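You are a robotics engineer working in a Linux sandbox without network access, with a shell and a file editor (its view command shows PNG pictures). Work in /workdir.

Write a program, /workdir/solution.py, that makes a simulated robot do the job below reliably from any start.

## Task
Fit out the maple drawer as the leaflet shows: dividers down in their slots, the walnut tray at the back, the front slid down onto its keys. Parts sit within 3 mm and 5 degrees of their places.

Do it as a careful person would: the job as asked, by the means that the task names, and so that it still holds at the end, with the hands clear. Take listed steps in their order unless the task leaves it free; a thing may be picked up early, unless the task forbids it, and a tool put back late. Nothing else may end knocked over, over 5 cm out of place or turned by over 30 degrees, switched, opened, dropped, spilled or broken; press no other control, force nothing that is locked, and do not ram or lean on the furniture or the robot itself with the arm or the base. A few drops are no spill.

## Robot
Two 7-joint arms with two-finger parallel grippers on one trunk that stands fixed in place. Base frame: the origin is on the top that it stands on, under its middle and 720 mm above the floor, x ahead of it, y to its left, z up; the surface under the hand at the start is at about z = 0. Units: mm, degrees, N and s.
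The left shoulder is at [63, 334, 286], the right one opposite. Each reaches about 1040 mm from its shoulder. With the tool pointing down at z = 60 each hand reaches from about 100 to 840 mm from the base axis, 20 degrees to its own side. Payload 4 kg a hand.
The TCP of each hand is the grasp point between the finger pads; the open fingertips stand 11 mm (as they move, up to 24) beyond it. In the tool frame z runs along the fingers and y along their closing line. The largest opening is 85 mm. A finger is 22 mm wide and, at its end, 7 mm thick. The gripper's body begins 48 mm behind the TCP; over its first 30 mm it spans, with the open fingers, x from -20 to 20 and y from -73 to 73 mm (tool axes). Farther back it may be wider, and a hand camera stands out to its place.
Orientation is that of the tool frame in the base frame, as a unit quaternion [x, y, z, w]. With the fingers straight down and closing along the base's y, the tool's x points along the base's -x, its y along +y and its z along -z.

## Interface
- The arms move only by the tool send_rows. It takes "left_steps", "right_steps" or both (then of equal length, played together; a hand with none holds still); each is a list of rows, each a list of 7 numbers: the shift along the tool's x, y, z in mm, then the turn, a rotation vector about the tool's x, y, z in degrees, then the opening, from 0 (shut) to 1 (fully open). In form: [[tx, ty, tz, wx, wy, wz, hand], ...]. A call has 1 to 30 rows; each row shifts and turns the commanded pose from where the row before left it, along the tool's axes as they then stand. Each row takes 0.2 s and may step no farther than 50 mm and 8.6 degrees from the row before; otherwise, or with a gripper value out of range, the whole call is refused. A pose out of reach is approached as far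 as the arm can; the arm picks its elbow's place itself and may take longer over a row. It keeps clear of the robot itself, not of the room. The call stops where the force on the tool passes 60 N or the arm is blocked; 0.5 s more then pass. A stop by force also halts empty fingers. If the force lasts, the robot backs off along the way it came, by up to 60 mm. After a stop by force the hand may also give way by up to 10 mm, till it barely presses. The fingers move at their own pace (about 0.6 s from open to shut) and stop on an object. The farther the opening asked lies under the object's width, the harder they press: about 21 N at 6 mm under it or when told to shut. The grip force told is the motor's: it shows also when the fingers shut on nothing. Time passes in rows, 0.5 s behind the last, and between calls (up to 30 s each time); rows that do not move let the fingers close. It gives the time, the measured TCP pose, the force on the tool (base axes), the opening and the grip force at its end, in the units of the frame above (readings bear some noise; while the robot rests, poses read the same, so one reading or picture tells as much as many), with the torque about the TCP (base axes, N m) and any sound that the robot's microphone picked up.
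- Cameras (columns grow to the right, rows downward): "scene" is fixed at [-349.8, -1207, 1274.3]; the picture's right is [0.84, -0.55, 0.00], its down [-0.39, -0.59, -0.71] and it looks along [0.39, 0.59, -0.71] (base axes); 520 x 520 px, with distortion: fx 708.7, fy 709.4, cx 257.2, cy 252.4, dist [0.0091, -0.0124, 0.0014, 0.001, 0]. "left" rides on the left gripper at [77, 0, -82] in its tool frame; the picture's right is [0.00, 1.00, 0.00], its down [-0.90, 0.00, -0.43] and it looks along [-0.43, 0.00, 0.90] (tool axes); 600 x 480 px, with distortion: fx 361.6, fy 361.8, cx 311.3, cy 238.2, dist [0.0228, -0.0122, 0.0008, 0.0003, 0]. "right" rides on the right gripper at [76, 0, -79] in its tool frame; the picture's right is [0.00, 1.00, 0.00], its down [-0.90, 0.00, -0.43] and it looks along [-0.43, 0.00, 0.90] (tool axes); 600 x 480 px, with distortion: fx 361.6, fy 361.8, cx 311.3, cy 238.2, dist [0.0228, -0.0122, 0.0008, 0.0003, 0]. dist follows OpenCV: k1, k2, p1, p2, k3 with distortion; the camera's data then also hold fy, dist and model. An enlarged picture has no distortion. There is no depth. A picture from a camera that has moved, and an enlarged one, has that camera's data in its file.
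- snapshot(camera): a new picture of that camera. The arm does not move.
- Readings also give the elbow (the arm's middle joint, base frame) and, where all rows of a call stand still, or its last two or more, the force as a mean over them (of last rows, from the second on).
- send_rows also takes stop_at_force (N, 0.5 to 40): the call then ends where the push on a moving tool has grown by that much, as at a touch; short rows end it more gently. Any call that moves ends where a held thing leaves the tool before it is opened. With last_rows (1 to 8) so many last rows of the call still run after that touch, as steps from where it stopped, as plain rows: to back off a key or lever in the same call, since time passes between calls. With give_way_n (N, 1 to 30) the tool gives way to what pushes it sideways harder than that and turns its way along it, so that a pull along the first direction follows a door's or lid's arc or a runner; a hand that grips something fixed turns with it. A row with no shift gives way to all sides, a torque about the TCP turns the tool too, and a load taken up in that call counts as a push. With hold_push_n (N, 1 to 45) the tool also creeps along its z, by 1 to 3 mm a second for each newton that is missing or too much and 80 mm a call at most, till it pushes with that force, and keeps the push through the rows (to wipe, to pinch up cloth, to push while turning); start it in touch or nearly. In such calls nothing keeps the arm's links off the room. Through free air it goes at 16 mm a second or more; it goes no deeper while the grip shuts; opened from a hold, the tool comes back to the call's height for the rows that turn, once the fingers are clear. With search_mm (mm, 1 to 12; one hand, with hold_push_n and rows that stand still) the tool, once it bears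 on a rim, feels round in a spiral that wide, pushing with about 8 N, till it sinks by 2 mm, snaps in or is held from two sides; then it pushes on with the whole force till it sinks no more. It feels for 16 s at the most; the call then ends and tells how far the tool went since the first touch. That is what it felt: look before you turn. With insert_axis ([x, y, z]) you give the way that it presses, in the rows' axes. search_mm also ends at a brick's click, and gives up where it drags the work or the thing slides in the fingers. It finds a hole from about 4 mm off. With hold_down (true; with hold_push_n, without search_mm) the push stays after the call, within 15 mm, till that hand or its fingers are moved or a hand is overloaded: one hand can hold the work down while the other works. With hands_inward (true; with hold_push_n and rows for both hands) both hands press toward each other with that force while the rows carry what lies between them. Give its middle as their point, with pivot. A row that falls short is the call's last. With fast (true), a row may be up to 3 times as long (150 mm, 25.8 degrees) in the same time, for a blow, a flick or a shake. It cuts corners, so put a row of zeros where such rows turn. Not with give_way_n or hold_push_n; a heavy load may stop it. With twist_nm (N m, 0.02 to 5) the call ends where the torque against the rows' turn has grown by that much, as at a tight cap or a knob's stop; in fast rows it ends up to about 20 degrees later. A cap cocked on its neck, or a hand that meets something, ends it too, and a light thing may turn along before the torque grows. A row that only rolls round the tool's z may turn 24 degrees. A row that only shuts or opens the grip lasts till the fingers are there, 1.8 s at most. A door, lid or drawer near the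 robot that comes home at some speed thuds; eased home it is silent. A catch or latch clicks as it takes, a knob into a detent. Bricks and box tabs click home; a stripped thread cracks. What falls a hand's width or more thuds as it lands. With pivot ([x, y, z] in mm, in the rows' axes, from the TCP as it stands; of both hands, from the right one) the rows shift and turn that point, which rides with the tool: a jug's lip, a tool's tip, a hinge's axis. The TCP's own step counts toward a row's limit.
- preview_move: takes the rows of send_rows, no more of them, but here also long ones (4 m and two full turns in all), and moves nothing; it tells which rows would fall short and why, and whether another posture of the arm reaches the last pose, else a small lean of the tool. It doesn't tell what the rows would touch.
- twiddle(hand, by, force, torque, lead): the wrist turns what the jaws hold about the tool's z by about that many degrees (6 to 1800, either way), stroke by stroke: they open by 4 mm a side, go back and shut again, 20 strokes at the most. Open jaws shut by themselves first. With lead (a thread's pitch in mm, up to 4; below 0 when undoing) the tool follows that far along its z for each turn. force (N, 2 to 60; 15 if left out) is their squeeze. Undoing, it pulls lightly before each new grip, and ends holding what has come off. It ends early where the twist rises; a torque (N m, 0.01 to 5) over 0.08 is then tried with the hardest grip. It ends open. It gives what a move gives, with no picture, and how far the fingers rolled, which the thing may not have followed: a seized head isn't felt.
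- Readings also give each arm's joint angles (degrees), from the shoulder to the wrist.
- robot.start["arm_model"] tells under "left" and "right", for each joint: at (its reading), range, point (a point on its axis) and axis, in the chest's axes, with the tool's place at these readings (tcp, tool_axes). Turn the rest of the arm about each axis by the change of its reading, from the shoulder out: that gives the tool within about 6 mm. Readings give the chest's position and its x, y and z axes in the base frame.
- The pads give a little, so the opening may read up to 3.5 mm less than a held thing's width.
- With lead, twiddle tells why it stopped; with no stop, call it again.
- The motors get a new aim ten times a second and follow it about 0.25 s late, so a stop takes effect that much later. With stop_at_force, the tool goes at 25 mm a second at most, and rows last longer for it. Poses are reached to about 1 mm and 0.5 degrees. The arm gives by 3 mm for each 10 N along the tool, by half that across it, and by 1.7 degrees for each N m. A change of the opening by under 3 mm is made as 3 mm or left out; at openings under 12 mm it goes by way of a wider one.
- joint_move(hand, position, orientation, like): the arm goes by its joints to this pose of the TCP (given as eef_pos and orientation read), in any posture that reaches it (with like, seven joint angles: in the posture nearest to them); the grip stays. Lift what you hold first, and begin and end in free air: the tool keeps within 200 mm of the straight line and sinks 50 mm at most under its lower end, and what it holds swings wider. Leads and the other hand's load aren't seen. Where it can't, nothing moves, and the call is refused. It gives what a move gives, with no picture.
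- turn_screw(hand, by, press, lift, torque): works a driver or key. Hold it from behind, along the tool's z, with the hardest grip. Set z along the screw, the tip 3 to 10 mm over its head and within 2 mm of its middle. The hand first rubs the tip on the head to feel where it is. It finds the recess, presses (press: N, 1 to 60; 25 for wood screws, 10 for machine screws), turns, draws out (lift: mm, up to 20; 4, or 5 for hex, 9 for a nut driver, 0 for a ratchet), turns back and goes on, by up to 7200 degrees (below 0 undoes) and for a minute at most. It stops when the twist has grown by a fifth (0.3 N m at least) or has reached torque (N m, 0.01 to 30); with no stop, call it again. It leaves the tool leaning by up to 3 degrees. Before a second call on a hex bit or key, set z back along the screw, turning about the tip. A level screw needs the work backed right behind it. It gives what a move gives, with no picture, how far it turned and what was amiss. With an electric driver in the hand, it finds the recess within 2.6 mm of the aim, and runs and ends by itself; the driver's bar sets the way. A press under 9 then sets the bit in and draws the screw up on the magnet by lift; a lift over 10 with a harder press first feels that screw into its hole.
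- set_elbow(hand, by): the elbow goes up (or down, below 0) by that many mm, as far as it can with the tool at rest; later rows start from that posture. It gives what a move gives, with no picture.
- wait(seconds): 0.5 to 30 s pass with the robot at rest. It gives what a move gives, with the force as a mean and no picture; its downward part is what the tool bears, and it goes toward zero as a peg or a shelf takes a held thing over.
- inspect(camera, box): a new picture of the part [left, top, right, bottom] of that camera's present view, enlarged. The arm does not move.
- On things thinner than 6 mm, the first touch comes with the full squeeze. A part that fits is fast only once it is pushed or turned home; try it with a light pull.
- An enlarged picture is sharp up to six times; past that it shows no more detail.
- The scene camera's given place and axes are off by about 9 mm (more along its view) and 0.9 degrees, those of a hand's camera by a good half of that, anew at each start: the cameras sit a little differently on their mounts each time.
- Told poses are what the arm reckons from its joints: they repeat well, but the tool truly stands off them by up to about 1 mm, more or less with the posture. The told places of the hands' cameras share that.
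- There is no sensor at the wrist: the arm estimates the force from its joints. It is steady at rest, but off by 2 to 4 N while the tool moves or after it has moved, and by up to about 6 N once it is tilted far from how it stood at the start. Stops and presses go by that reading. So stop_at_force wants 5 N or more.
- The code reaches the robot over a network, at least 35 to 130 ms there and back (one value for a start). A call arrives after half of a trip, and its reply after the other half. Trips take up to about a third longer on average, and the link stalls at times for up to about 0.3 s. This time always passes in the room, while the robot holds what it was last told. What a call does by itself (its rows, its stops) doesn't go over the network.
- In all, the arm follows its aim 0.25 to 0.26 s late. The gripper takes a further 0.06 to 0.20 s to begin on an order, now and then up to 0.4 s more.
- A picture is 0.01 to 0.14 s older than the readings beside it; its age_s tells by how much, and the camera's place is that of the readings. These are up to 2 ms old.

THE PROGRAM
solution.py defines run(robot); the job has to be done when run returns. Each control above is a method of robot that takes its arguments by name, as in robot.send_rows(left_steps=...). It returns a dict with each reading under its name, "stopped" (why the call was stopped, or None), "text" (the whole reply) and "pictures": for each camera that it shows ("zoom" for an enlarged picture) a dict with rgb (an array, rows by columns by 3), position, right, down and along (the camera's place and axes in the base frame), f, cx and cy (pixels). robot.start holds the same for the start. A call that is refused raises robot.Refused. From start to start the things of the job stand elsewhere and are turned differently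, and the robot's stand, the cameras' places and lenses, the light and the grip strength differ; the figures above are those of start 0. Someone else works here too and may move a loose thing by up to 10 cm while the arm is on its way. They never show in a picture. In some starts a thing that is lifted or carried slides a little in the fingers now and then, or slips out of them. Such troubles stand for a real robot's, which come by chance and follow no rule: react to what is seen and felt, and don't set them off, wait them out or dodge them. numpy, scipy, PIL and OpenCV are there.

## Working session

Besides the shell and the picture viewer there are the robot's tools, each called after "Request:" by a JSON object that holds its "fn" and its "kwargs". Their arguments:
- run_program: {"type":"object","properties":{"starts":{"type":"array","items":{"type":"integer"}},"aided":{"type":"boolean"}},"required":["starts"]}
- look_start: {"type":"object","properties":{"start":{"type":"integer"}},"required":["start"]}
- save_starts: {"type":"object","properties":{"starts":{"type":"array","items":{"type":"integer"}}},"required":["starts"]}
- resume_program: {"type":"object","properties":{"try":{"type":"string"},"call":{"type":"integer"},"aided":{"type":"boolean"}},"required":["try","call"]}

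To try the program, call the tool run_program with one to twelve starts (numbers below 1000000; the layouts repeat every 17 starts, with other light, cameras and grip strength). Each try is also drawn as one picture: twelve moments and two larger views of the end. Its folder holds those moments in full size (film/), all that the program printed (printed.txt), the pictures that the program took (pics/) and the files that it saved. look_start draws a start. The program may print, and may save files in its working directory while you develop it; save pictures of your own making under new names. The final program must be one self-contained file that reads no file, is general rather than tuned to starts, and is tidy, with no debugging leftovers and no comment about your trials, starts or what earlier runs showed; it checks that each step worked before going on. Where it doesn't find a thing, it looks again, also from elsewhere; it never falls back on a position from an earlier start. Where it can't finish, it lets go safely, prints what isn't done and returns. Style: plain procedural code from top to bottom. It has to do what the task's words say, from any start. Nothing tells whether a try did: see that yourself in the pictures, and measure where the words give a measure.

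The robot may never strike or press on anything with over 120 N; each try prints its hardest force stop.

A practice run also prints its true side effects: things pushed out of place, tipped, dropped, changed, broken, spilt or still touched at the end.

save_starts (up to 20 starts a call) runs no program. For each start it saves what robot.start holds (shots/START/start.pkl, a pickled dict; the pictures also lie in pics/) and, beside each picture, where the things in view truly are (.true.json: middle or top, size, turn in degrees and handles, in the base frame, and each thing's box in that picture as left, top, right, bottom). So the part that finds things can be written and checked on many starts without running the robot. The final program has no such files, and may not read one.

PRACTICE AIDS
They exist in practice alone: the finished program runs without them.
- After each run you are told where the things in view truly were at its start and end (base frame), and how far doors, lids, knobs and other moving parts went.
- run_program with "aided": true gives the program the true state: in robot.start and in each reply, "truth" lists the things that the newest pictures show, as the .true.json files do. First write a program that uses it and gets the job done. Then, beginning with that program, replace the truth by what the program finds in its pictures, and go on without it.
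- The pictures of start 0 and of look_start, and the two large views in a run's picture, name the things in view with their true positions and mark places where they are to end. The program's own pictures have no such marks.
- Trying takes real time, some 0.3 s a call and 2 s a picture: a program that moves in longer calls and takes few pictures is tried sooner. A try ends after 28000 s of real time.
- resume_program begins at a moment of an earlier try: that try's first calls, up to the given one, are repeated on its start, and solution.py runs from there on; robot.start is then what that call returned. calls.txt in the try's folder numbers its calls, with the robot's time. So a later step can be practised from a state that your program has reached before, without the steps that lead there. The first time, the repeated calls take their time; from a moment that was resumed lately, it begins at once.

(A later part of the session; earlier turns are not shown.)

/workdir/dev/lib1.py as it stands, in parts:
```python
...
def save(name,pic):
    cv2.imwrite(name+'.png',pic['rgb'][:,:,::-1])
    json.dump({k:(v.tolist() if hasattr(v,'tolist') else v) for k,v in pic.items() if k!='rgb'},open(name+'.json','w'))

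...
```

```bash
cd /workdir; cat src/e_taking.py
```

```text
# ---------------------------------------------------------------- taking a part

def holds(thing):
    """Where the fingers can take a part: a pose on it (z inward, y across), the width there, offsets, depths."""
    length, width, height = thing.shape.size
    offsets = np.arange(8, length / 2 - 9, 8 if length < 100 else 16)
    offsets = np.r_[0, offsets, -offsets]
    if thing.kind == 'tray':
        return [(shift(y=y) @ DOWN, 8, offsets, range(10, 22, 2)) for y in (-48, 48)]
    if thing.kind == 'front':
        found = [(shift(0, -32, -52.5, rx=-90) @ shift(rz=turn), 22, [0], (14, 10)) for turn in range(0, 180, 30)]
        edge, width, depths = shift(y=-3), 22, (14, 22, 30)
    else:
        found = [(shift(0, 3 * side, -height / 2, rx=90 * side), height, offsets, (3.5, 5, 10)) for side in (-1, 1)]
        edge, depths = np.eye(4), range(10, 22, 2)
    return found + [(edge @ DOWN, width, offsets, depths), (edge @ shift(z=-height), width, offsets, depths[::2])] + [
        (edge @ shift(end * length / 2, 0, -height / 2, ry=-90 * end), width, [0], depths[::2]) for end in (-1, 1)]


def grips(thing):
    """Ways to take a part as it lies, the best first. Only a grip on its top, near the middle, is fit to seat it."""
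    place, found = thing.pose if thing.parent is None else np.eye(4), []
    leans = {lean: shift(ry=lean) for lean in range(-60, 61, 5)}
    for hold, width, offsets, depths in holds(thing):
        _, across, inward = -(place @ hold)[2, :3]
        slope = -np.degrees(np.arctan2(across, inward)) if inward > -0.5 and abs(across) > 0.05 else 0
        for roll, lean, turn in product({0, *np.clip([slope / 2, slope], -35, 35)}, leans, (np.eye(4), HALF_TURN)):
            slant, finish = shift(rx=roll), turn @ leans[lean] @ shift(z=-tip(width))
            tilt = np.degrees(np.arccos(np.clip(-(place @ hold @ slant @ finish)[2, 2], -1, 1)))
            if tilt > 70 or (abs(lean) > 25 and tilt > abs(lean) - 1):
                continue
            for offset, depth in product(offsets, depths):
                at, sunk = hold @ frame(np.eye(3), [offset, 0, 0]), frame(np.eye(3), [0, 0, depth]) @ finish
                fit = hold[2, 2] < -0.9 and abs(offset) <= min(40, thing.shape.size[0] / 4)
                cost = abs(offset) / 3 if fit else 45 + abs(abs(offset) - 36) / 2
                cost += tilt / 4 + abs(lean) / 4 + abs(roll) / 2 - depth
                deeper = frame(np.eye(3), [0, 0, width / 2 * abs(np.sin(np.radians(roll)))])
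                found.append(SimpleNamespace(cost=cost, fit=fit, width=width, opening=width + 9 + abs(roll) / 3,
                                             reach=at @ slant @ deeper @ sunk, grip=at @ sunk))
    return sorted(found, key=lambda option: option.cost)


def way_back(pose):
    """The steepest way in which open fingers come off what they straddle."""
    way = np.array([0, 0, 1]) - pose[2, 1] * pose[:3, 1]
    return way / norm(way) if pose[2, 2] < -0.8 else -pose[:3, 2]


def seat_cost(job, hand, thing, grip, width, parent, seat):
    """What it costs to seat a part that is held in this way; infinite where the hand has no room."""
    final = place_of(parent) @ seat @ shift(z=STOP_SHORT.get(thing.kind, 0)) @ grip
    room = clearance(carry(final, gripper_outline(width + 6)), obstacles(job, thing) + job.racks + [LEAFLET])
    effort = strain(hand, final) + strain(hand, shift(z=110) @ final) + posture(hand, final).turn / 100
    return effort + 5 * max(0, 3 - room) if room > 0.5 else np.inf


def choose_grip(job, hands, thing, parent, seats, every=1):
    """The hand and the grip that reach a part with ease and have room; None if there is none."""
    place = place_of(thing)
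    others = obstacles(job) + job.racks + [TABLE, LEAFLET]
    if thing.parent is hands[0].other:
        others.append((gripper_blocks(told(job, thing.parent, 'opening')) + [[-2], [2]], thing.parent.pose))
    best, least = None, 150
    for option, hand in product(grips(thing)[::every], hands):
        pose = place @ option.reach
        total = option.cost + 6 * (hand.parked and not hand.other.parked)
        if option.cost > least:
            break
        total += 15 * sum(norm(pose - failed) < 9 for failed in job.failed)
        near = shift(*(110 * way_back(pose))) @ pose
        effort = strain(hand, pose) + max(strain(hand, near), strain(hand, shift(z=max(0, 185 - near[2, 3])) @ near))
        total += effort
        if total > least or (effort > 30 and thing.tumbled):
            continue
        outline = carry(pose, gripper_outline(option.opening))
        room = clearance(outline, others)
        if room < 0.5 or min(clearance(outline + gap * way_back(pose), others) for gap in (10, 25, 50, 90)) < 0.5:
            continue
        total += 5 * max(0, 3 - room)
        if option.fit and total < least:
            total += min(60, *(seat_cost(job, hand, thing, option.grip, option.width, parent, seat) for seat in seats))
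        if total < least:
            best, least = SimpleNamespace(hand=hand, **vars(option)), total
            best.note = f'room {room:.1f} turn {posture(hand, pose).turn:.0f}' #dev
    if best: log('grip', thing.kind, best.hand.name, 'fit' if best.fit else 'UNFIT', f'{best.cost:.0f}/{least:.0f} w {best.width}', numbers(DOWN @ best.grip @ shift(z=tip(best.width))).round(), best.note) #dev
    return best


def holding(job, hand, thing):
    """Whether the part is still between the fingers. If not, it is lost, and the hand rises."""
    if thing.parent is hand and told(job, hand, 'opening') < 2.5:
        log('DROPPED', thing.kind, hand.pose[:3, 3]) #dev
        let_go(job, hand, thing, 12)
        thing.lost = True
    return thing.parent is hand


def let_go(job, hand, thing, opening):
    """Open the fingers and draw them off the part."""
    if thing.parent is hand:
        thing.pose, thing.parent = place_of(thing), None
    set_fingers(job, hand, opening)
    move(job, hand, shift(*(45 * way_back(hand.pose))) @ hand.pose, 15)


def pick(job, thing, plan):
    """Come near, look once more, feel the way down and shut the fingers. Tells whether they hold the part."""
    hand = plan.hand
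    hand.opening = plan.opening
    pose = place_of(thing) @ plan.reach
    job.failed.append(pose)
    if not travel(job, hand, shift(*(110 * way_back(pose))) @ pose):
        return False
    axes = np.abs(place_of(thing)[:3, :3].T @ pose[:3, :3])
    doubt = np.r_[axes @ [0.7, 2, 0.3], axes @ [0.1, 0.05, 0.5]]
    if refit(job, [look(job, hand)], thing, 1.3 * doubt, doubt) < GOOD_SCORE - 0.07:
        return False
    pose = place_of(thing) @ plan.reach
    move(job, hand, shift(*(60 * way_back(pose))) @ pose)
    # The edges of a part that lies flat are low, so the fingertips go on down to what it lies on.
    low = pose @ shift(z=2.5 * (plan.width > 25 and thing.parent is None))
    move(job, hand, low, 5, 2, stop_at_force=10)
    if norm(measured(job, hand)[:3, 3] - low[:3, 3]) < 4:
        set_fingers(job, hand, 0)
        log('closed', told(job, hand, 'opening'), told(job, hand, 'grip_force'), numbers(inv(pose) @ measured(job, hand)), told(job, hand, 'ft_force')) #dev
        if -3.5 < told(job, hand, 'opening') - plan.width < (3.5 if thing.parent is None else 10):
            missed = numbers(inv(measured(job, hand)) @ pose) * [1, 0, 1, 0, 1, 0]
            thing.parent, thing.pose, thing.width = hand, shift(*missed) @ inv(plan.grip), plan.width
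            job.failed.pop()
            return True
    let_go(job, hand, thing, plan.opening)
    return False


def lift(job, hand, thing):
    """Raise a part off what bears it, setting it level if it nearly is."""
    place = place_of(thing)
    corners = corners_of(thing.shape.blocks)
    aim = level(place) if place[2, 2] > 0.9 and abs(place[2, 1]) < 0.1 else place
    rise = 25 + (carry(place, corners) - carry(aim, corners))[:, 2].max()
    free = move(job, hand, shift(z=rise) @ aim @ inv(thing.pose), 5, stop_at_force=22)
    if holding(job, hand, thing) and not free:
        job.failed.append(hand.pose)
        let_go(job, hand, thing, thing.width + 9)
    return thing.parent is hand


def level_ways(lengths, step=30):
    return [length * np.array([np.cos(a), np.sin(a), 0]) for length in lengths for a in np.radians(range(0, 360, step))]


def better_way(job, thing, parent, seats):
    """The shift that takes a part clear of walls, and whether a hand can take it there."""
    place, middle = thing.pose, middle_of(thing)
    points, walls = carry(place, thing.shape.points[::2]), []
    for blocks, pose in obstacles(job, thing) + job.racks + [LEAFLET, TRUNK]:
        for block in blocks:
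            # A block is a wall to the points below its top, unless the part lies on it.
            low, wall = points[points[:, 2] < block[1, 2] + pose[2, 3] - 2.5], block + [[0, 0, -500], [0, 0, 500]]
            overlap = -min(0, clearance(low, [(wall[None], pose)])) if len(low) else np.inf
            if overlap < 8:
                walls.append((low, [(wall[None], pose)], overlap))

    def cost(way):
        rooms = [min(clearance(low + share * way, wall) + overlap for low, wall, overlap in walls)
                 for share in np.linspace(1, 0, 1 + int(norm(way) / 12), False)]
        reach = min(strain(hand, tool_pose(*middle + way, bearing(hand, middle + way) + 180)) for hand in job.hands)
        again = sum(norm(shift(*middle + way) - failed) < 15 for failed in job.failed)
        return reach + norm(way) / 20 + 30 * again - min(50, rooms[0]) - 60 * min(0, min(rooms) + 1)

    def has_grip(way):
        thing.pose = shift(*way) @ place
        return choose_grip(job, job.hands, thing, parent, seats, 13) is not None

    ranked = sorted(((cost(way), way) for way in level_ways((15, 35)) + level_ways((70, 115, 165), 15)),
                    key=lambda entry: entry[0])
    ranked = [entry for entry in ranked if entry[0] < ranked[0][0] + 60]
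    helpful = next((way for _, way in ranked if has_grip(way)), None)
    way = min(ranked, key=lambda entry: entry[0] - norm(entry[1]) / 4)[1] if helpful is None else helpful
    thing.pose = place
    job.failed.append(shift(*middle + way))
    return way, helpful is not None


def nudge(job, thing, way):
    """Press the shut fingertips on a part that they can't get round, and slide it. It lags a little behind them."""
    length, _, height = thing.shape.size
    others = obstacles(job, thing) + job.racks + [LEAFLET]
    stroke, middle, up = 1.3 * way, middle_of(thing), thing.pose[2, :3] + 1e-9
    inside = np.array([(x * length, 0, z * height) for x in (0, -0.25, 0.25) for z in (0, -0.3, 0.3)])
    inside += np.outer(((np.sign(up) * thing.shape.size / 2 - inside) / up).min(1), up)
    hand, outline, poses = free_hand(job, middle), gripper_outline(0), []
    for lean, yaw in product((0, 15, 30, 45), range(0, 360, 30)):
        turn = shift(rz=bearing(hand, middle)) @ shift(ry=lean) @ tool_pose(0, 0, 0, yaw)
        points = carry(turn, outline)
        lowest = points[points[:, 2] < points[:, 2].min() + 0.5].mean(0)
        poses += [shift(*spot - lowest) @ turn for spot in carry(thing.pose, inside - [0, 0, height / 2])]

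    def effort(pose):
        path = [shift(*share * stroke) @ pose for share in (0, 0.33, 0.67, 1)]
        crowding = sum(max(0, 2 - clearance(carry(step, outline), others)) for step in path)
        return (norm(pose[:3, 3] - middle + 0.15 * stroke) / 5 + 30 * pose[2, 2] + posture(hand, pose).turn / 50
                + strain(hand, path[0]) + strain(hand, path[-1]) + 4 * crowding)

    pose = min(poses, key=effort)
    log('hold: nudge', way, round(effort(pose)), pose[2, 2]) #dev
    hand.opening, thing.lost = 0, True
    if travel(job, hand, shift(z=110) @ pose):
        near = move(job, hand, shift(z=20) @ pose, 5, stop_at_force=12)
        if near and not move(job, hand, shift(z=-6) @ pose, 4, stop_at_force=8) and hand.pose[2, 3] < pose[2, 3] + 8:
            heavy = thing.kind in ('front', 'tray')
            move(job, hand, shift(z=-2 - 4 * heavy) @ hand.pose, rest=1)
            move(job, hand, shift(*stroke) @ hand.pose, 5, stop_at_force=15 + 12 * heavy)
        log('nudged', (hand.pose - pose)[:3, 3], told(job, hand, 'ft_force')) #dev
        thing.pose = shift(*(hand.pose - pose)[:2, 3] / 1.3) @ thing.pose
        move(job, hand, shift(z=80) @ hand.pose, 15)


def set_down(job, hand, thing):
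    """Put what the hand holds on the freest spot of the table, to be looked for and taken anew."""
    points = np.vstack([carry(thing.pose, thing.shape.points[::3]), gripper_outline(thing.width + 9)[::3]])
    others = obstacles(job, thing) + job.racks + [LEAFLET, TRUNK]
    poses = [tool_pose(x, y, points[:, 2].max(), yaw)
             for x in range(150, 551, 50) for y in range(-550, 551, 50) for yaw in range(0, 360, 30)]
    pose = min(poses, key=lambda pose: strain(hand, pose) - 3 * min(50, clearance(carry(pose, points), others)))
    log('hold: set down', numbers(pose)) #dev
    park(job, hand.other)
    if travel(job, hand, shift(z=25) @ pose):
        move(job, hand, shift(z=-5) @ pose, 4, stop_at_force=8)
    if holding(job, hand, thing):
        let_go(job, hand, thing, thing.width + 9)
    thing.lost, job.jams, job.bias = True, 0, 0


def side_views(job, hand, thing, parent):
    """Two views of a part that the other hand holds, each set right by the looks of the parent under it."""
    place, spot = place_of(thing), middle_of(thing) - [0, 0, 20]
    guess, others = place_of(parent), obstacles(job, parent)
    poses = [view_pose(spot, *way) for way in product(range(0, 360, 10), (480, 560), (-30, -42))]
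    sights = np.array([spot - (pose @ MOUNT)[:3, 3] for pose in poses]) * [1, 1, 0]
    sights /= norm(sights, axis=1, keepdims=True)
    costs = [strain(hand, pose) + posture(hand, pose).turn / 20 + max(0, 200 - hand.side * (pose[1, 3] - spot[1]))
             + max(0, abs(pose[0, 3] - 350) - 190) for pose in poses] - 50 * np.abs(sights @ place[:3, 1])
    views = []
    for _ in range(2):
        best = costs.argmin()
        costs += 100 * np.maximum(0, sights @ sights[best] - 0.6)
        travel(job, hand, poses[best])
        view = look(job, hand, spot, max(320, thing.shape.size[0] + 70))
        watched(job, view, hand.other, thing) #dev
        seen, score = settle([view], parent.shape, guess, (3, 3, 3, 0, 0, 0.3), others, 1500)
        seen = refine([view], parent.shape, seen, (2, 2, 2, 0.05, 0.05, 0.2), others, guess)
        log('anchor', round(score, 2), (seen - guess)[:3, 3], sights[best] @ place[:3, :3]) #dev
        view.eye = guess @ inv(seen) @ view.eye
        if score > GOOD_SCORE - 0.07:
            views.append(view)
    return views


def watch(job, hand, thing, parent):
    """See how a part hangs over its parent, for it may have slid in the fingers. Tells whether it was found."""
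    views, others = side_views(job, hand.other, thing, parent), obstacles(job, thing)
    place, pads = place_of(thing), hand.pose @ shift(z=tip(thing.width) - 10)
    spread = np.array([5, 1, 12, 6 * (thing.kind == 'tray'), 8, 0.3])
    starts = [(place, 0.15), (place, 0.4)] + [(pads @ shift(ry=turn) @ inv(pads) @ place, 1)
                                              for turn in (range(-60, 61, 12) if job.jams else (0, -12, 12))]
    pose, score = max((settle(views, thing.shape, start, spread * share, others, 1500) for start, share in starts),
                      key=lambda entry: entry[1])
    if score < GOOD_SCORE - 0.07:
        return False
    pose = refine(views, thing.shape, pose, np.maximum(spread / 4, [0, 1, 0, 0, 0, 0.2]), others)
    ways = flips(thing.shape)[::{'tray': 4, 'slat': 4, 'front': 2}.get(thing.kind, 1)]
    scores = [score_of(views, thing.shape, pose @ way, others) for way in ways]
    log('SLIDE', round(score, 2), numbers(inv(place) @ pose), np.round(scores, 2)); [show(view, [(thing.shape, pose, others)], 'obs') for view in views] #dev
    if thing.tumbled and max(scores) > scores[0] + 0.03:
        pose = pose @ ways[np.argmax(scores)]
    put(thing, pose)
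    return True


def hold_out(job, thing):
    """Bring a held part to where the other hand can take it. Gives that hand's pose on it, if it has room."""
    giver, taker = thing.parent, thing.parent.other
    blocks = [(gripper_blocks(thing.width), inv(thing.pose))]
    grip = next((way.grip for way in grips(thing)
                 if clearance(carry(way.grip, gripper_outline(way.opening)), blocks) > 6), None)
    if grip is None:
        return None

    def effort(place):
        first, second = place @ inv(thing.pose), place @ grip
        wrists = [pose[:3, 3] - 310 * pose[:3, 2] for pose in (first, second)]
        return (strain(giver, first) + min(strain(taker, pose) + strain(taker, pose @ shift(z=-150))
                                           for pose in (second, second @ HALF_TURN))
                + max(0, 400 - giver.side * (wrists[0][1] - wrists[1][1])) / 10
                + sum(max(0, wrist[0] - 480) for wrist in wrists) / 5
                + 20 * max(first[2, 2], second[2, 2]) + abs(place[2, 0]) * thing.shape.size[0] / 10)

    turns = Rotation.random(2500, random_state=job.jams).as_matrix()
    place = min((frame(turn, [370, 0, 220]) @ shift(z=thing.shape.size[2] / 2) for turn in turns), key=effort)
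    log('hold out', effort(place), numbers(place), numbers(DOWN @ grip)) #dev
    if not travel(job, giver, place @ inv(thing.pose)):
        return None
    return easiest(taker, [place @ grip @ turn @ shift(z=-150) for turn in (np.eye(4), HALF_TURN)])


def hand_over(job, thing, parent, seats):
    """Pass a part to the other hand, which takes it by its top. It may have swung about the fingers."""
    giver, taker, width = thing.parent, thing.parent.other, thing.width
    near = hold_out(job, thing)
    job.jams += 1
    if not holding(job, giver, thing) or near is None:
        return
    views = [look(job, taker, middle_of(thing), 450)]
    travel(job, taker, near)
    views.append(look(job, taker))
    pivot = shift(*carry(inv(thing.pose), [0, 0, tip(width) - 8]))
    swing = (30, 10, 15) if thing.kind == 'front' else 5 + 20 * np.abs(thing.pose[1, :3]) + [10, 0, 0]
    pose, score = settle(views, group_shape([(thing.shape, inv(pivot))]), place_of(thing) @ pivot, (4, 4, 4, *swing),
                         obstacles(job, thing), 5000)
    log('swing', round(score, 2), numbers(inv(place_of(thing) @ pivot) @ pose)) #dev
    if score > GOOD_SCORE - 0.07:
        put(thing, pose @ inv(pivot))
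        refit(job, views, thing, (2, 2, 2, 4, 2, 2), (3, 3, 3, 5, 3, 3))
    true_held(job, views[-1], thing) #dev
    plan = choose_grip(job, [taker], thing, parent, seats)
    if plan and pick(job, thing, plan):
        let_go(job, giver, thing, width + 12)
        park(job, giver)
        holding(job, taker, thing)
        job.jams -= plan.fit
    else:
        park(job, taker)
        set_fingers(job, giver, 0)
        holding(job, giver, thing)
```

```bash
cd /workdir; cat src/f_job.py
```

```text
# ---------------------------------------------------------------- the job

# How far above its seat a part meets the mouth of a slot, a notch or a key.
MOUTHS = {'long': (77,), 'cross': (77, 20), 'middle': (40, 20), 'side': (77, 40, 20),
          'tray': (37,), 'slat': (28,), 'front': (70,)}
# The front is let go before the inner finger meets the box, and pushed the rest of the way.
STOP_SHORT = {'front': 13}


def drag(job, thing, way):
    """Take the box or the tray by a wall, and slide it along on what bears it."""
    place, (length, width, _), wall = place_of(thing), thing.shape.size, 12 if thing is job.box else 8
    hand = free_hand(job, place[:3, 3] - 150 * way / norm(way))
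    others = obstacles(job) + [LEAFLET]
    poses = [place @ shift(rz=side) @ shift(along, (wall - span) / 2, tip(wall) - 16, rz=turn) @ DOWN
             for side, span in zip(range(0, 360, 90), (width, length) * 2)
             for along in (0, -33, 33) for turn in (0, 180)]
    grip = min(poses, key=lambda pose: strain(hand, pose) + posture(hand, pose).turn / 50
               + norm(np.cross(pose[:3, 3] - place[:3, 3], way / norm(way))) / 10
               + 20 * max(0, 2 - clearance(carry(pose, gripper_outline(wall + 14)), others)))
    hand.opening = wall + 14
    travel(job, hand, shift(z=110) @ grip)
    if still_there(job, [look(job, hand)], thing):
        grip = place_of(thing) @ inv(place) @ grip
        if move(job, hand, grip, 5, stop_at_force=12):
            set_fingers(job, hand, 0)
            move(job, hand, shift(*way) @ grip, 3, 2, stop_at_force=25)
            put(thing, shift(*(measured(job, hand) - grip)[:2, 3]) @ place_of(thing))
        let_go(job, hand, thing, wall + 14)
    spot = job.box.pose[:3, 3]
    travel(job, hand, within_reach(hand, view_pose(spot, bearing(hand, spot) + 180, 340)))
    views = [look(job, hand)]
    if not still_there(job, views, job.box):
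        find_box(job, hand)
    elif thing is not job.box:
        see_tray(job, views, thing)


def make_room(job):
    """Slide the box a little if the hand would not fit between it and a rack, or the front not before it."""
    box = job.box
    waiting = [t for t in job.things if t.parent is None and not t.lost and t is not box]
    racked = [t for t in waiting
              if t.shape.size[1] == 6 and abs(t.pose[2, 3] - 6 - t.shape.size[2]) < 3 and t.pose[2, 2] > 0.99]
    fingers = [carry(t.pose @ shift(z=tip(6) - 14) @ DOWN, gripper_outline(15)[:-60]) for t in racked]
    fingers = np.vstack(fingers + [[(0, 0, 999)]])
    front = carry(box.pose @ FRONT_SEAT, [(x, y, -100) for x in np.linspace(-155, 155, 32) for y in (-13, 8)])
    walls = carry(box.pose, block_shape([((-150, -131, -80), (150, 125, -70))], 10).points)
    solids = [(t.shape.blocks, t.pose) for t in waiting] + job.racks + [LEAFLET]

    def shortfall(way):
        rooms = (clearance(fingers - way, [(box.shape.blocks, box.pose)]), clearance(front + way, job.racks))
        return sum(max(0, 2.5 - room) for room in rooms) + max(0, -clearance(walls + way, solids)) / 3

    if shortfall(np.zeros(3)) > 1:
        way = min(level_ways(range(4, 45, 4)), key=lambda way: norm(way) + 20 * shortfall(way))
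        log('room', shortfall(np.zeros(3)), way, shortfall(way)) #dev
        if shortfall(way) < shortfall(np.zeros(3)) - 1:
            drag(job, box, way * (1 + 3 / norm(way)))


def clear_away(job, thing):
    """Set the loose tray aside if it hems in a part on the table. Tells whether it set about it."""
    tray, points = first_of(job, 'tray'), carry(thing.pose, thing.shape.points)
    gap = clearance(points, [(tray.shape.blocks, place_of(tray))])
    if tray.seated or tray is thing or gap > 20 or points[:, 2].min() > 3:
        return False
    plan = choose_grip(job, job.hands, tray, job.box, both_ways(TRAY_SEAT))
    log('hold: clear away', plan is not None) #dev
    if plan is not None:
        park(job, plan.hand.other)
        if pick(job, tray, plan) and lift(job, plan.hand, tray):
            set_down(job, plan.hand, tray)
        tray.lost = True
    return plan is not None


def line_up(job, hand, thing, parent):
    """See in one picture how the part sits in the hand and where the box stands. Tells whether that is found."""
    views = [look(job, hand)]
    true_held(job, views[-1], thing) #dev
    if thing.width == 6:
        refit(job, views, thing, (0, 1, 0, 0, 0, 0.5), (0.03, 1, 0.03, 0.02, 0.02, 0.5))
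    if not still_there(job, views, job.box):
        return False
    if parent is not job.box:
        see_tray(job, views, parent)
    return True


def sway(kind, row, height):
    """A small to and fro of a part at this height over its seat; it keeps off a wall till it is past its rim."""
    side, along, twist = np.sin(2 * np.pi * row / np.array([8, 10, 13]))
    x, y = 1.1 * along, 1.2 * side
    if kind == 'front':
        return shift(1.8 * along, 1.3 + 0.6 * side)
    if kind == 'side':
        x += np.interp(height, (10, 16, 24, 30, 66, 73), (0, 0.7, 0.7, 0, 0, -1))
    if kind == 'tray':
        y = np.interp(height, (22, 32), (0.5, -2.5)) + 0.4 * side
    return shift(x, y, rz=np.degrees(1.44 * twist / SHAPES[kind].size[0]))


def lower(job, hand, thing, goal):
    """Let a part down, swaying all the while and slowly at each mouth. Gives the height left above its seat."""
    mouths, end = MOUTHS[thing.kind], STOP_SHORT.get(thing.kind, -1.5)
    heights = [mouths[0] + 4]
    while heights[-1] > end:
        heights.append(max(end, heights[-1] - (0.33 if any(abs(heights[-1] - mouth) < 4 for mouth in mouths) else 1.5)))
    facing = shift(rz=0 if goal[:3, 1] @ job.box.pose[:3, 1] > 0 or thing.kind != 'tray' else 180)
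    poses = []
    for row, z in enumerate(heights + [end] * 2):
        aside = numbers(facing @ sway(thing.kind, row, z) @ facing) * min(1, (z - end) / 6)
        poses.append(goal @ shift(z=z) @ shift(*aside) @ inv(thing.pose))
    follow(job, hand, poses, stop_at_force=12)
    log('LOWERED', 1, numbers(inv(goal) @ measured(job, hand) @ thing.pose), told(job, hand, 'ft_force')) #dev
    return (inv(goal) @ measured(job, hand) @ thing.pose)[2, 3] - end


def insert(job, hand, thing, parent, seats):
    """Carry a part over its seat, line it up and let it down. Gives the seat where it was let go, if it was."""
    entry, aside = MOUTHS[thing.kind][0], -6 * (thing.kind == 'front')
    seat = min(seats, key=lambda seat: seat_cost(job, hand, thing, inv(thing.pose), thing.width, parent, seat))

    def over(height, y=aside):
        return place_of(parent) @ seat @ shift(0, y, height) @ inv(thing.pose)

    hover = 110 + thing.shape.size[2] - (place_of(parent) @ seat)[2, 3]
    arrived = travel(job, hand, over(hover))
    job.jams += 2 * (not arrived)
    if not (holding(job, hand, thing) and arrived and line_up(job, hand, thing, parent)):
        return None
    before = thing.pose
    if not watch(job, hand, thing, parent) and job.jams:
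        job.jams += 2
        return None
    slide = numbers(inv(before) @ thing.pose)
    if norm(slide[3:]) > 30:
        return None
    if job.jams and abs(slide[4]) > 3:
        job.bias = np.clip(job.bias + 0.6 * np.sign(slide[4]), -1.5, 1.5)
    goal = place_of(parent) @ seat
    move(job, hand, over(hover))
    move(job, hand, over(entry + 7), 5, 2, stop_at_force=12)
    if not holding(job, hand, thing) or not line_up(job, hand, thing, parent):
        return None
    moved = numbers(inv(goal) @ place_of(parent) @ seat)
    log('moved', moved) #dev
    across = moved * [0, 1, 0, 0, 0, 1] * (thing.width == 6)
    if norm(moved[:3]) < 5 and lower(job, hand, thing, goal @ shift(*across) @ shift(job.bias)) < 7.5:
        if not holding(job, hand, thing):
            return None
        let_go(job, hand, thing, thing.width + 7)
        return seat
    job.jams += 1
    if holding(job, hand, thing):
        move(job, hand, shift(z=hover - (inv(goal) @ place_of(thing))[2, 3]) @ hand.pose, 5, stop_at_force=25)
        holding(job, hand, thing)
    return None


def push_home(job, hand, place):
    """Push a part down with the shut fingertips on the middle of its top."""
    set_fingers(job, hand, 0)
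    pose = min([place @ shift(z=tip(0), rz=turn) @ DOWN for turn in (0, 180)], key=lambda pose: norm(pose - hand.pose))
    move(job, hand, shift(z=25) @ pose)
    move(job, hand, shift(z=-6) @ pose, 3, 2, stop_at_force=18)
    log('pushed', numbers(inv(pose) @ measured(job, hand)), told(job, hand, 'ft_force')) #dev
    move(job, hand, shift(z=40) @ pose, 15)


def look_at_seat(job, hand, thing, parent, seat):
    """Look at a part that was let go from both sides; it is lost if it doesn't show near its seat."""
    thing.pose, views = place_of(parent) @ seat, []
    above = shift(z=40 + 0.35 * thing.shape.size[0]) @ hand.pose
    for side in (-60, 60):
        move(job, hand, within_reach(hand, above @ shift(y=side)), rest=2)
        views.append(look(job, hand))
    still_there(job, views, job.box)
    if parent is not job.box:
        see_tray(job, views, parent)
    thing.pose = place_of(parent) @ seat
    thing.lost = refit(job, views, thing, (1, 1, 4, 0, 3, 0.5), (1, 1, 5, 0.5, 3, 0.5)) < GOOD_SCORE


def seat_taken(thing, parent, seats):
    """The seat that a part is in, if any. It can stand too high, but not too low."""
    corners = corners_of(thing.shape.blocks)
    for seat in seats:
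        gaps = carry(inv(place_of(parent) @ seat) @ place_of(thing), corners) - corners
        if np.abs(gaps[:, :2]).max() < 3 and -4 < gaps[:, 2].mean() < 2.2 and gaps[:, 2].max() < 3.5:
            return seat
    return None


def well_held(job, hand, thing, parent, seats):
    """Whether a part is held by its faces, from its top and near its middle, and so that the arm can seat it."""
    grip = inv(thing.pose)
    central = abs(carry(grip, [0, 0, 20])[0]) < min(48, thing.shape.size[0] / 4 + 6)
    cost = min(seat_cost(job, hand, thing, grip, thing.width, parent, seat) for seat in seats)
    return abs(grip[1, 1]) > 0.9 and grip[2, 2] < -0.4 and central and cost <= 60


def fit_part(job, thing, parent, seats):
    """Bring a part into one of the seats, whatever befalls it on the way."""
    # For this part: poses of the hand that failed, places where it was gone for, mishaps while it is held,
    # and the shift along its length that these have called for.
    job.failed, job.tried, job.jams, job.bias = [], [], 0, 0
    for _ in range(40):
        hand = next((hand for hand in job.hands if thing.parent is hand), None)
        if job.box.lost:
            find_box(job, hand or free_hand(job, job.box.pose[:3, 3]))
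            make_room(job)
        elif hand is None and any(t.lost for t in job.things):
            search(job, thing if thing.lost else next(t for t in job.things if t.lost))
        elif hand is None:
            seat = seat_taken(thing, parent, seats)
            if seat is not None:
                thing.parent, thing.pose, thing.seated = parent, seat, True
                return
            job.tried.append(middle_of(thing))
            plan = choose_grip(job, job.hands, thing, parent, seats)
            if plan is None or (thing.tumbled and tries_at(job, middle_of(thing)) == 3):
                way, helps = better_way(job, thing, parent, seats)
                if helps or not clear_away(job, thing):
                    nudge(job, thing, way)
                continue
            park(job, plan.hand.other)
            thing.lost = not (pick(job, thing, plan) and lift(job, plan.hand, thing))
            if not thing.lost:
                job.tried = []
            tried(job, thing) #dev
        elif job.jams > 3:
            set_down(job, hand, thing)
        elif not well_held(job, hand, thing, parent, seats):
            hand_over(job, thing, parent, seats)
        else:
            park(job, hand.other)
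            seat = insert(job, hand, thing, parent, seats)
            if seat is not None:
                if thing.kind in STOP_SHORT:
                    push_home(job, hand, place_of(parent) @ seat)
                look_at_seat(job, hand, thing, parent, seat)
    raise RuntimeError(f'a {thing.kind} part does not go into its place')


# The leaflet's steps: the part, what it goes into, and the seats that it may take.
STEPS = ([('long', 'box', [shift(x, 0, -37, rz=90)]) for x in (-46, 46)]
         + [('cross', 'box', both_ways(shift(0, y, -37))) for y in (64, 12)]
         + [('middle', 'box', both_ways(shift(0, -70, -37)))]
         + [('side', 'box', [shift(92.3, -40, -37), shift(-92.3, -40, -37, rz=180)])] * 2
         + [('tray', 'box', both_ways(TRAY_SEAT))]
         + [('slat', 'tray', [seat for x in (-65.8, 0, 65.8) for seat in both_ways(shift(x, rz=90))])] * 3
         + [('front', 'box', [FRONT_SEAT])])


def steps_left(job):
    return STEPS[sum(t.seated for t in job.things):]


def assemble(job):
    for kind, into, seats in steps_left(job):
        log('=====', kind); checkpoint(job) #dev
        thing = next(t for t in job.things if t.kind == kind and not t.seated)
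        parent, tray = first_of(job, into), first_of(job, 'tray')
        taken = [t.pose[:3, 3] for t in job.things if t.parent is parent]
        make_room(job)
        fit_part(job, thing, parent, [seat for seat in seats if all(norm(seat[:3, 3] - spot) > 20 for spot in taken)])
        for _ in range(2):
            if tray.seated and tray.pose[1, 3] < TRAY_SEAT[1, 3] - 1.5:
                log('room tray', numbers(tray.pose)) #dev
                drag(job, tray, job.box.pose[:3, 1] * (TRAY_SEAT[1, 3] + 0.7 - tray.pose[1, 3]))


def run(robot):
    left, right = new_hand('left', 1), new_hand('right', -1)
    left.other, right.other = right, left
    job = SimpleNamespace(robot=robot, reply=robot.start, hands=[left, right], things=[], racks=[],
                          failed=[], tried=[], jams=0, bias=0)
    job.box = new_thing(job, 'box', shift(350, 0, 85), lost=True)
    for hand in job.hands:
        hand.pose = measured(job, hand)
        if 'STATE' not in globals(): #dev
         unwind(job, hand)
    job = resumed(job) #dev
    try:
        if not job.racks: #dev
         take_stock(job)
        assemble(job)
    except (RuntimeError, ValueError, robot.Refused) as trouble:
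        print(f'Stopped: {trouble}. Not fitted:', ', '.join(kind for kind, _, _ in steps_left(job)))
        log(traceback.format_exc()) #dev
    for hand in job.hands:
        for thing in job.things:
            if thing.parent is hand:
                set_down(job, hand, thing)
        park(job, hand)
```

```bash
cd /workdir; wc -l runs/032_start310/calls.txt; sed -n 195,300p runs/032_start310/calls.txt | cut -c1-170; ls dev; cat dev/build.py
```

```text
576 runs/032_start310/calls.txt
195 491.2 s send_rows
196 493.8 s send_rows
197 493.8 s snapshot
198 498.3 s send_rows
199 498.3 s snapshot
200 501.0 s send_rows
201 501.0 s snapshot
202 505.5 s send_rows
203 505.6 s snapshot
204 540.9 s send_rows
205 541.0 s snapshot
206 542.1 s send_rows
207 545.7 s send_rows
208 547.0 s send_rows
209 548.8 s send_rows
210 561.2 s send_rows
211 562.1 s send_rows
212 564.1 s send_rows
213 566.2 s send_rows
214 568.4 s send_rows
215 569.8 s send_rows
216 571.0 s send_rows
217 574.0 s send_rows
218 578.1 s joint_move
219 579.2 s send_rows
220 579.3 s snapshot
221 583.7 s send_rows
222 583.8 s snapshot
223 586.2 s send_rows
224 586.3 s snapshot
225 590.7 s send_rows
226 590.8 s snapshot
227 613.4 s send_rows
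228 613.5 s snapshot
229 617.3 s send_rows
230 617.4 s snapshot
231 621.8 s send_rows
232 621.9 s snapshot
233 624.5 s send_rows
234 624.6 s snapshot
235 629.0 s send_rows
236 629.1 s snapshot
237 644.5 s send_rows
238 647.1 s send_rows
239 647.2 s snapshot
240 651.4 s send_rows
241 651.5 s snapshot
242 653.9 s send_rows
243 654.0 s snapshot
244 658.4 s send_rows
245 658.5 s snapshot
246 691.9 s send_rows
247 692.0 s snapshot
248 693.0 s send_rows
249 696.4 s send_rows
250 697.8 s send_rows
251 699.5 s send_rows
252 711.1 s send_rows
253 712.9 s send_rows
254 716.7 s joint_move
255 718.7 s send_rows
256 721.2 s send_rows
257 722.3 s send_rows
258 723.5 s send_rows
259 726.5 s send_rows
260 726.6 s snapshot
261 731.0 s send_rows
262 731.1 s snapshot
263 734.0 s send_rows
264 734.1 s snapshot
265 738.6 s send_rows
266 738.7 s snapshot
267 759.8 s send_rows
268 759.9 s snapshot
269 765.8 s send_rows
270 765.9 s snapshot
271 770.3 s send_rows
272 770.4 s snapshot
273 772.8 s send_rows
274 772.9 s snapshot
275 777.3 s send_rows
276 777.4 s snapshot
277 792.8 s send_rows
278 792.9 s snapshot
279 797.4 s send_rows
280 797.4 s snapshot
281 800.3 s send_rows
282 800.4 s snapshot
283 804.9 s send_rows
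284 805.0 s snapshot
285 837.9 s send_rows
286 839.4 s send_rows
287 839.5 s snapshot
288 840.6 s send_rows
289 844.0 s send_rows
290 845.3 s send_rows
291 847.1 s send_rows
292 857.8 s send_rows
293 860.3 s send_rows
294 861.5 s send_rows
295 862.6 s send_rows
296 865.4 s send_rows
297 868.1 s joint_move
298 869.3 s send_rows
299 869.3 s snapshot
300 873.8 s send_rows
brief.sh
build.py
data.py
ed.py
evalphantom.py
evalsearch.py
evaltray.py
evaltray2.py
evaltray3.py
evaltray4.py
final_v6.py
final_v7.py
fit0.py
lib0.py
lib1.py
mksearch.py
mktray.py
mkwatch.py
mont.py
wrap.py
# usage: build.py [final] [extra.py] [NAME=python-expr] [resume=runs/xxx:call]
import sys,glob,pickle,base64,zlib
src=''.join(open(f).read() for f in sorted(glob.glob('/workdir/src/[a-z]_*.py')))
if 'final' in sys.argv:
    src=''.join(l for l in src.splitlines(True) if not l.rstrip().endswith('#dev')).replace('         take_stock','        take_stock').replace('         unwind(job, hand)\n    try','        unwind(job, hand)\n    try')
else:
    for a in sys.argv[1:]:
        if a.startswith('resume='):
            d,n=a[7:].split(':'); notes,pts=pickle.load(open(d+'/notes.pkl','rb')); pts={**{x[1][-1][0]:x[-1] for x in notes if x[0]=='search'},**pts}
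            if int(n) not in pts: sys.exit(f'checkpoints: {sorted(pts)}')
            src+=f'\nSTATE={base64.b64encode(zlib.compress(pts[int(n)]))!r}\nSTATE_CALL={n}\n'
        elif '=' in a: src+='\n'+a+'\n'
        else: src+='\n'+open(a).read()
    src+=open('/workdir/dev/wrap.py').read()
compile(src,'solution.py','exec')
open('/workdir/solution.py','w').write(src); print(len(src.splitlines()),'lines')
```

```bash
cd /workdir; python3 - <<'E'
from PIL import Image, ImageDraw
import glob,os
fs=[f for f in sorted(glob.glob('runs/032_start310/pics/*.png')) if 200<=int(os.path.basename(f)[:3])<=330]
print(len(fs))
W,H=300,240
for part,sel in enumerate([fs[:20],fs[20:40]]):
    im=Image.new('RGB',(W*5,H*4))
    for k,f in enumerate(sel):
        t=Image.open(f).convert('RGB').resize((W,H)); ImageDraw.Draw(t).text((3,3),os.path.basename(f),fill=(255,255,0)); im.paste(t,(k%5*W,k//5*H))
    im.save(f'/tmp/m310_{part}.png')
E
```

```text
39
```

View /tmp/m310_0.png

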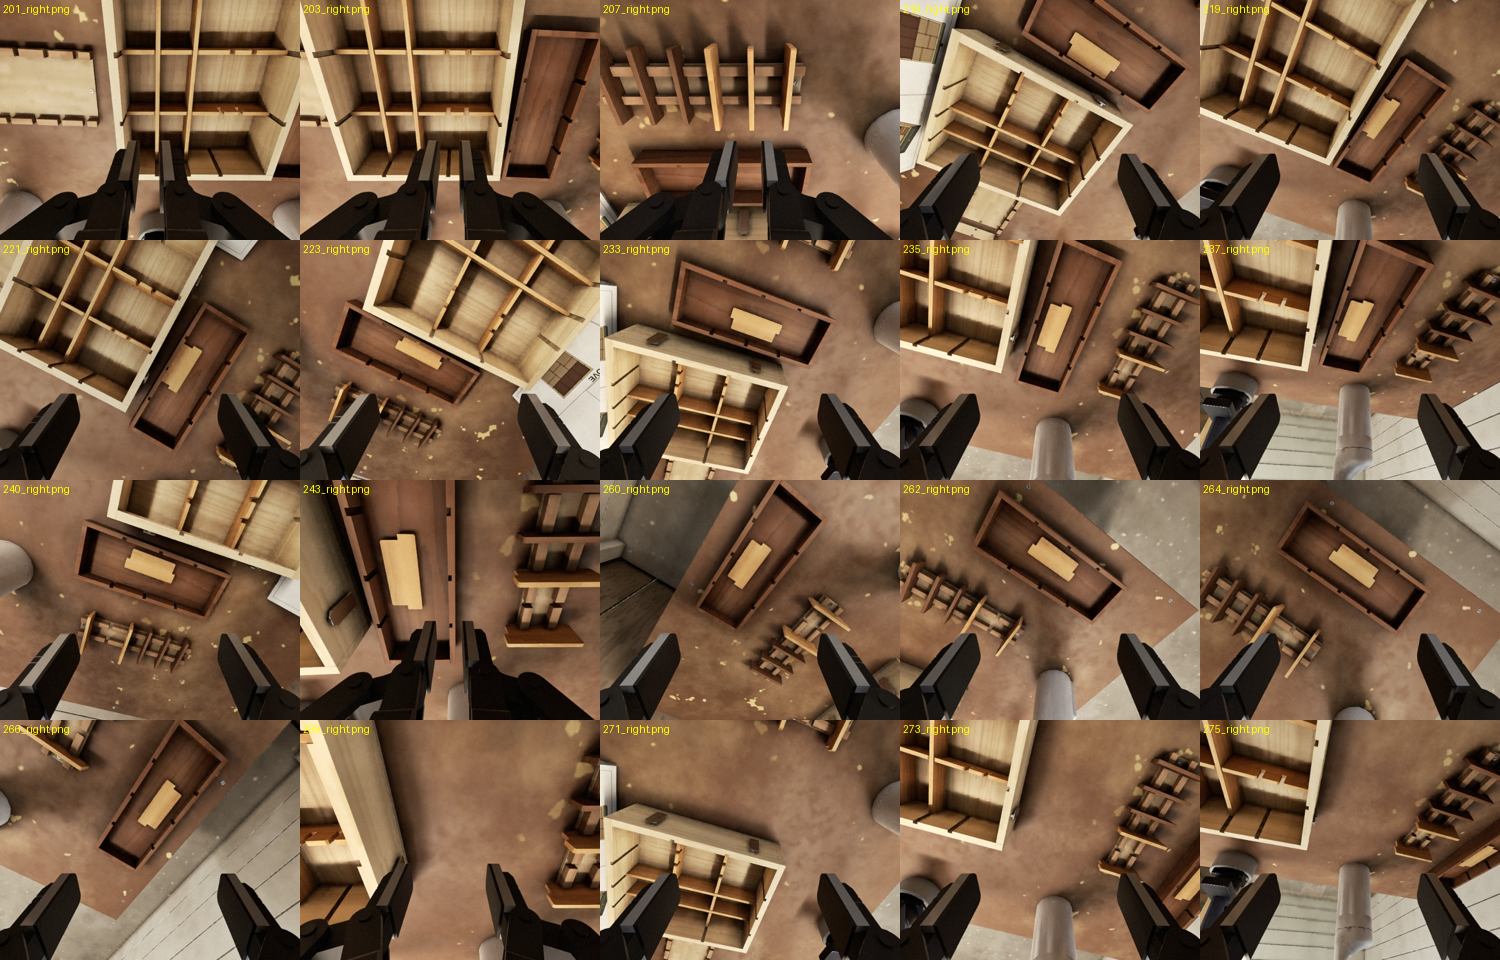

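```bash
cd /workdir; cat dev/wrap.py; cat dev/brief.sh; cat dev/ed.py; sed -n 165,195p runs/032_start310/calls.txt
```

```text
# ======== development wrapper (not part of the final program)
import os, pickle, traceback, time, base64, zlib
np.set_printoptions(precision=2, suppress=True, linewidth=220, legacy='1.25')
DEV = SimpleNamespace(n=0, calls=[], job=None, file=None, notes=[], points={}, drop=False, rng=np.random.default_rng(globals().get('SEED', 0)), dropped=[])
def log(*a):
    if DEV.file is None: DEV.file = open('log.txt', 'w')
    print(f'[{DEV.n}]', *[round(float(x), 2) if isinstance(x, (float, np.floating)) else x for x in a], file=DEV.file, flush=True)
def _bare(job): return SimpleNamespace(**{k: v for k, v in vars(job).items() if k not in ('robot', 'reply')})
def checkpoint(job): DEV.points[DEV.n] = pickle.dumps(_bare(job))
def resumed(job):
    if 'STATE' in globals():
        old = pickle.loads(zlib.decompress(base64.b64decode(STATE))); old.robot = job.robot; DEV.n = STATE_CALL
        for t in old.things: t.shape = SHAPES[t.kind]
        old.racks = [(RACKS[k].blocks, p) for k, (b, p) in zip((1, 0), old.racks)]
        old.tried = []; old.reply = job.robot.wait(seconds=0.5); job = old
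    DEV.job = job
    if 'prepare' in globals(): prepare(job)
    return job
def note(view, hand): view.n = DEV.n; view.mount = hand.mount
def show(view, items, tag='', sc=1.5):
    im = np.clip(view.image**2-8, 0, 255).astype(np.uint8)[:, :, ::-1]
    im = cv2.resize(im, None, fx=sc, fy=sc, interpolation=cv2.INTER_CUBIC)
    for shape, pose, *o in items:
        pts, _ = in_sight(view, shape, pose, o[0] if o else ())
        for u in pixels(view, carry(inv(view.eye)@pose, pts)):
            cv2.circle(im, tuple(int(round(v*16)) for v in (u+.5)*sc-.5), 14, (255, 0, 0), -1, cv2.LINE_AA, 4)
    cv2.putText(im, f'{view.n} {tag}', (5, 25), 0, .8, (0, 0, 255), 2)
    cv2.imwrite(f'fit{view.n:03d}{tag}.jpg', im)
def _true(kind, near, back=1):
    ts = [t for c in DEV.calls[-back:] if isinstance(c[2], dict) for t in c[2].get('truth', []) if kind in t['name']]
    return min(ts, key=lambda t: norm(np.array(t['centre'])-near)) if ts else None
def _mid(thing, P):
    b = thing.shape.blocks.reshape(-1, 3); return carry(P, (b.min(0)+b.max(0))/2)
def true_held(job, view, thing):
    P = place_of(thing); mid = _mid(thing, P); t = _true(thing.kind, mid)
    if t:
        d = (np.array(t['centre'])-mid)@P[:3, :3]
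        log('TRUE' + ('SLIP' if norm(d) > 3 or t['tilt'] > 1 else ''), d.round(1), 'tilt', t['tilt'])
def searched(job, views, thing, spot, pose, score):
    mid = _mid(thing, pose); ts = {tuple(t['centre']): t for c in DEV.calls[-9:] if isinstance(c[2], dict) for t in c[2].get('truth', []) if thing.kind in t['name']}
    known = [middle_of(t) for t in job.things if t.kind == thing.kind and t is not thing]
    ts = [t for c, t in ts.items() if all(norm(np.array(c)-k) > 5 for k in known)]
    if ts: log('LIES', ts[0]['centre'], ts[0]['yaw'], 'tilt', ts[0]['tilt'], 'found', mid.round(), 'tilt', round(np.degrees(np.arccos(pose[2, 2]))), 'OK' if norm(mid-ts[0]['centre']) < 3.5 else 'WRONG')
    slim = [(v.n, v.eye, v.blockers) for v in views]
    DEV.notes.append(('search', slim, thing.kind, spot, pose, score, ts, pickle.dumps(_bare(job))))
    show(views[1], [(thing.shape, pose, obstacles(job))], 'search')
def watched(job, view, hand, thing):
    P = place_of(thing); t = _true(thing.kind, _mid(thing, P))
    DEV.notes.append(('watch', [(view.n, view.eye, view.blockers)], thing.kind, hand.name, P, told(job, hand, 'opening'), [t] if t else [], pickle.dumps(_bare(job))))
def tried(job, thing):
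    if thing.kind in globals().get('DROPS', ()) and not thing.lost and not any(thing is t for t in DEV.dropped):
        DEV.drop = DEV.rng.random() < DROPS[thing.kind]; DEV.dropped.append(thing)
def _slim(r):
    r = dict(r)
    if r.get('pictures'): r['pictures'] = {k: {a: (cv2.imencode('.png', b)[1] if a == 'rgb' else b) for a, b in p.items()} for k, p in r['pictures'].items()}
    return r
class _Spy:
    def __init__(s, robot):
        s._r = robot; s.start = robot.start; s.Refused = robot.Refused; DEV.calls.append(('start', {}, _slim(robot.start)))
    def __getattr__(s, name):
        def call(**kw):
            if name == 'send_rows' and DEV.drop:
                key = next(k for k in kw if k.endswith('_steps')); rows = [list(r) for r in kw[key]]
                if rows[0][6] == 0 and len(rows) > 8:
                    DEV.drop = False; k = int(DEV.rng.integers(3, max(4, min(16, len(rows)-5)))); rows = rows[:k+5]
                    for r in rows[k:k+3]: r[6] = 0.6
                    rows += [[0]*7]*2
                    r = dict(call(**{key: rows[:30]})); r['stopped'] = 'forced drop'
                    if r[key[:-5]+'opening'] > 2: r = dict(call(**{key: [[0]*7]*2})); r['stopped'] = 'forced drop'
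                    return r
            DEV.n += 1
            if DEV.n > globals().get('CAP', 2000): log('END cap'); raise SystemExit
            try: r = getattr(s._r, name)(**kw)
            except s.Refused as e:
                log('REFUSED', name, e); DEV.calls.append((name, kw, str(e))); raise
            DEV.calls.append((name, kw, dict(_slim(r), n=DEV.n)))
            if r.get('heard'): log('SOUND', r['heard'])
            return r
        return call
_run = run
def run(robot):
    t0 = time.time(); DEV.rng = np.random.default_rng([globals().get('SEED', 0), int(sum(p['rgb'].sum() for k, p in (robot.start.get('pictures') or {}).items() if k == 'scene'))])
    try: _run(_Spy(robot))
    except SystemExit: pass
    except Exception:
        log(traceback.format_exc()); print(traceback.format_exc()[-300:])
    log('END', round(time.time()-t0), 's real')
    pickle.dump(DEV.calls, open('calls.pkl', 'wb')); pickle.dump((DEV.notes, DEV.points), open('notes.pkl', 'wb'))
#!/bin/bash
# one line per step, plus whatever is unusual
for d in "$@"; do echo "## $d"; python3 - "$d" <<'P'
import sys,re
out=''
for l in open(sys.argv[1]+'/log.txt'):
    l=re.sub(r'\s+',' ',l.strip()); w=l.split(' ')
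    if len(w)<2: continue
    if w[1]=='=====': out+='\n'+w[0]+w[2]+':'
    elif w[1]=='LOWERED': out+=' L'+str(round(float(re.findall(r'-?\d+\.?\d*',l.split('[')[2])[2])))
    elif w[1]=='grip': out+=' '+w[3][0]+('' if w[4]=='fit' else '(UNFIT)')
    elif w[1]=='TRUESLIP': out+=' '+' '.join(w[1:])
    elif w[1] in('DROPPED','BOX','room','hold','hold:','REFUSED','END'): out+=' <'+l[:(22 if w[1] in('DROPPED','hold','REFUSED') else 44)]+'>'
    elif w[1]=='LIES': out+=(' '+l[l.index('[',1):l.index('found')].replace('.0','')+('OK' if 'OK' in l else l[l.index('found'):])) if out or 'WRONG' in l else ''
    elif w[1]=='SEARCH': out+=f' S{w[3]}' if out else ''
    elif w[1]=='STOP' and 'changed by as' not in l and 'forced' not in l and 'thing left' not in l: out+=' <'+w[0]+(re.findall(r'\(row \d+: (.{22})',l)+[l[10:70]])[0]+'>'
    elif 'Error' in w[0]: out+=' <'+l[:90]+'>'
print(out.strip()[:int(__import__("os").environ.get("N",2600))].replace('\n',' | '))
P
done
def sub(f,a,b):
    f='/workdir/src/'+f; s=open(f).read(); assert s.count(a)==1,(f,a,s.count(a)); open(f,'w').write(s.replace(a,b))
def cut(f,a,b,new):
    """replace from marker a up to (not including) marker b; b=None: to the end"""
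    f='/workdir/src/'+f; s=open(f).read(); i=s.index(a); j=len(s) if b is None else s.index(b,i+1); open(f,'w').write(s[:i]+new+s[j:])
165 397.7 s send_rows
166 399.1 s send_rows
167 400.9 s send_rows
168 400.9 s snapshot
169 402.5 s send_rows
170 402.6 s snapshot
171 408.2 s send_rows
172 412.6 s send_rows
173 412.7 s snapshot
174 413.7 s send_rows
175 417.1 s send_rows
176 418.3 s send_rows
177 420.0 s send_rows
178 423.5 s send_rows
179 424.9 s send_rows
180 426.1 s send_rows
181 430.0 s send_rows
182 430.1 s snapshot
183 434.4 s send_rows
184 434.4 s snapshot
185 436.9 s send_rows
186 436.9 s snapshot
187 441.4 s send_rows
188 441.4 s snapshot
189 478.9 s send_rows
190 479.8 s send_rows
191 484.0 s send_rows
192 486.2 s send_rows
193 487.2 s send_rows
194 489.4 s send_rows
195 491.2 s send_rows
```

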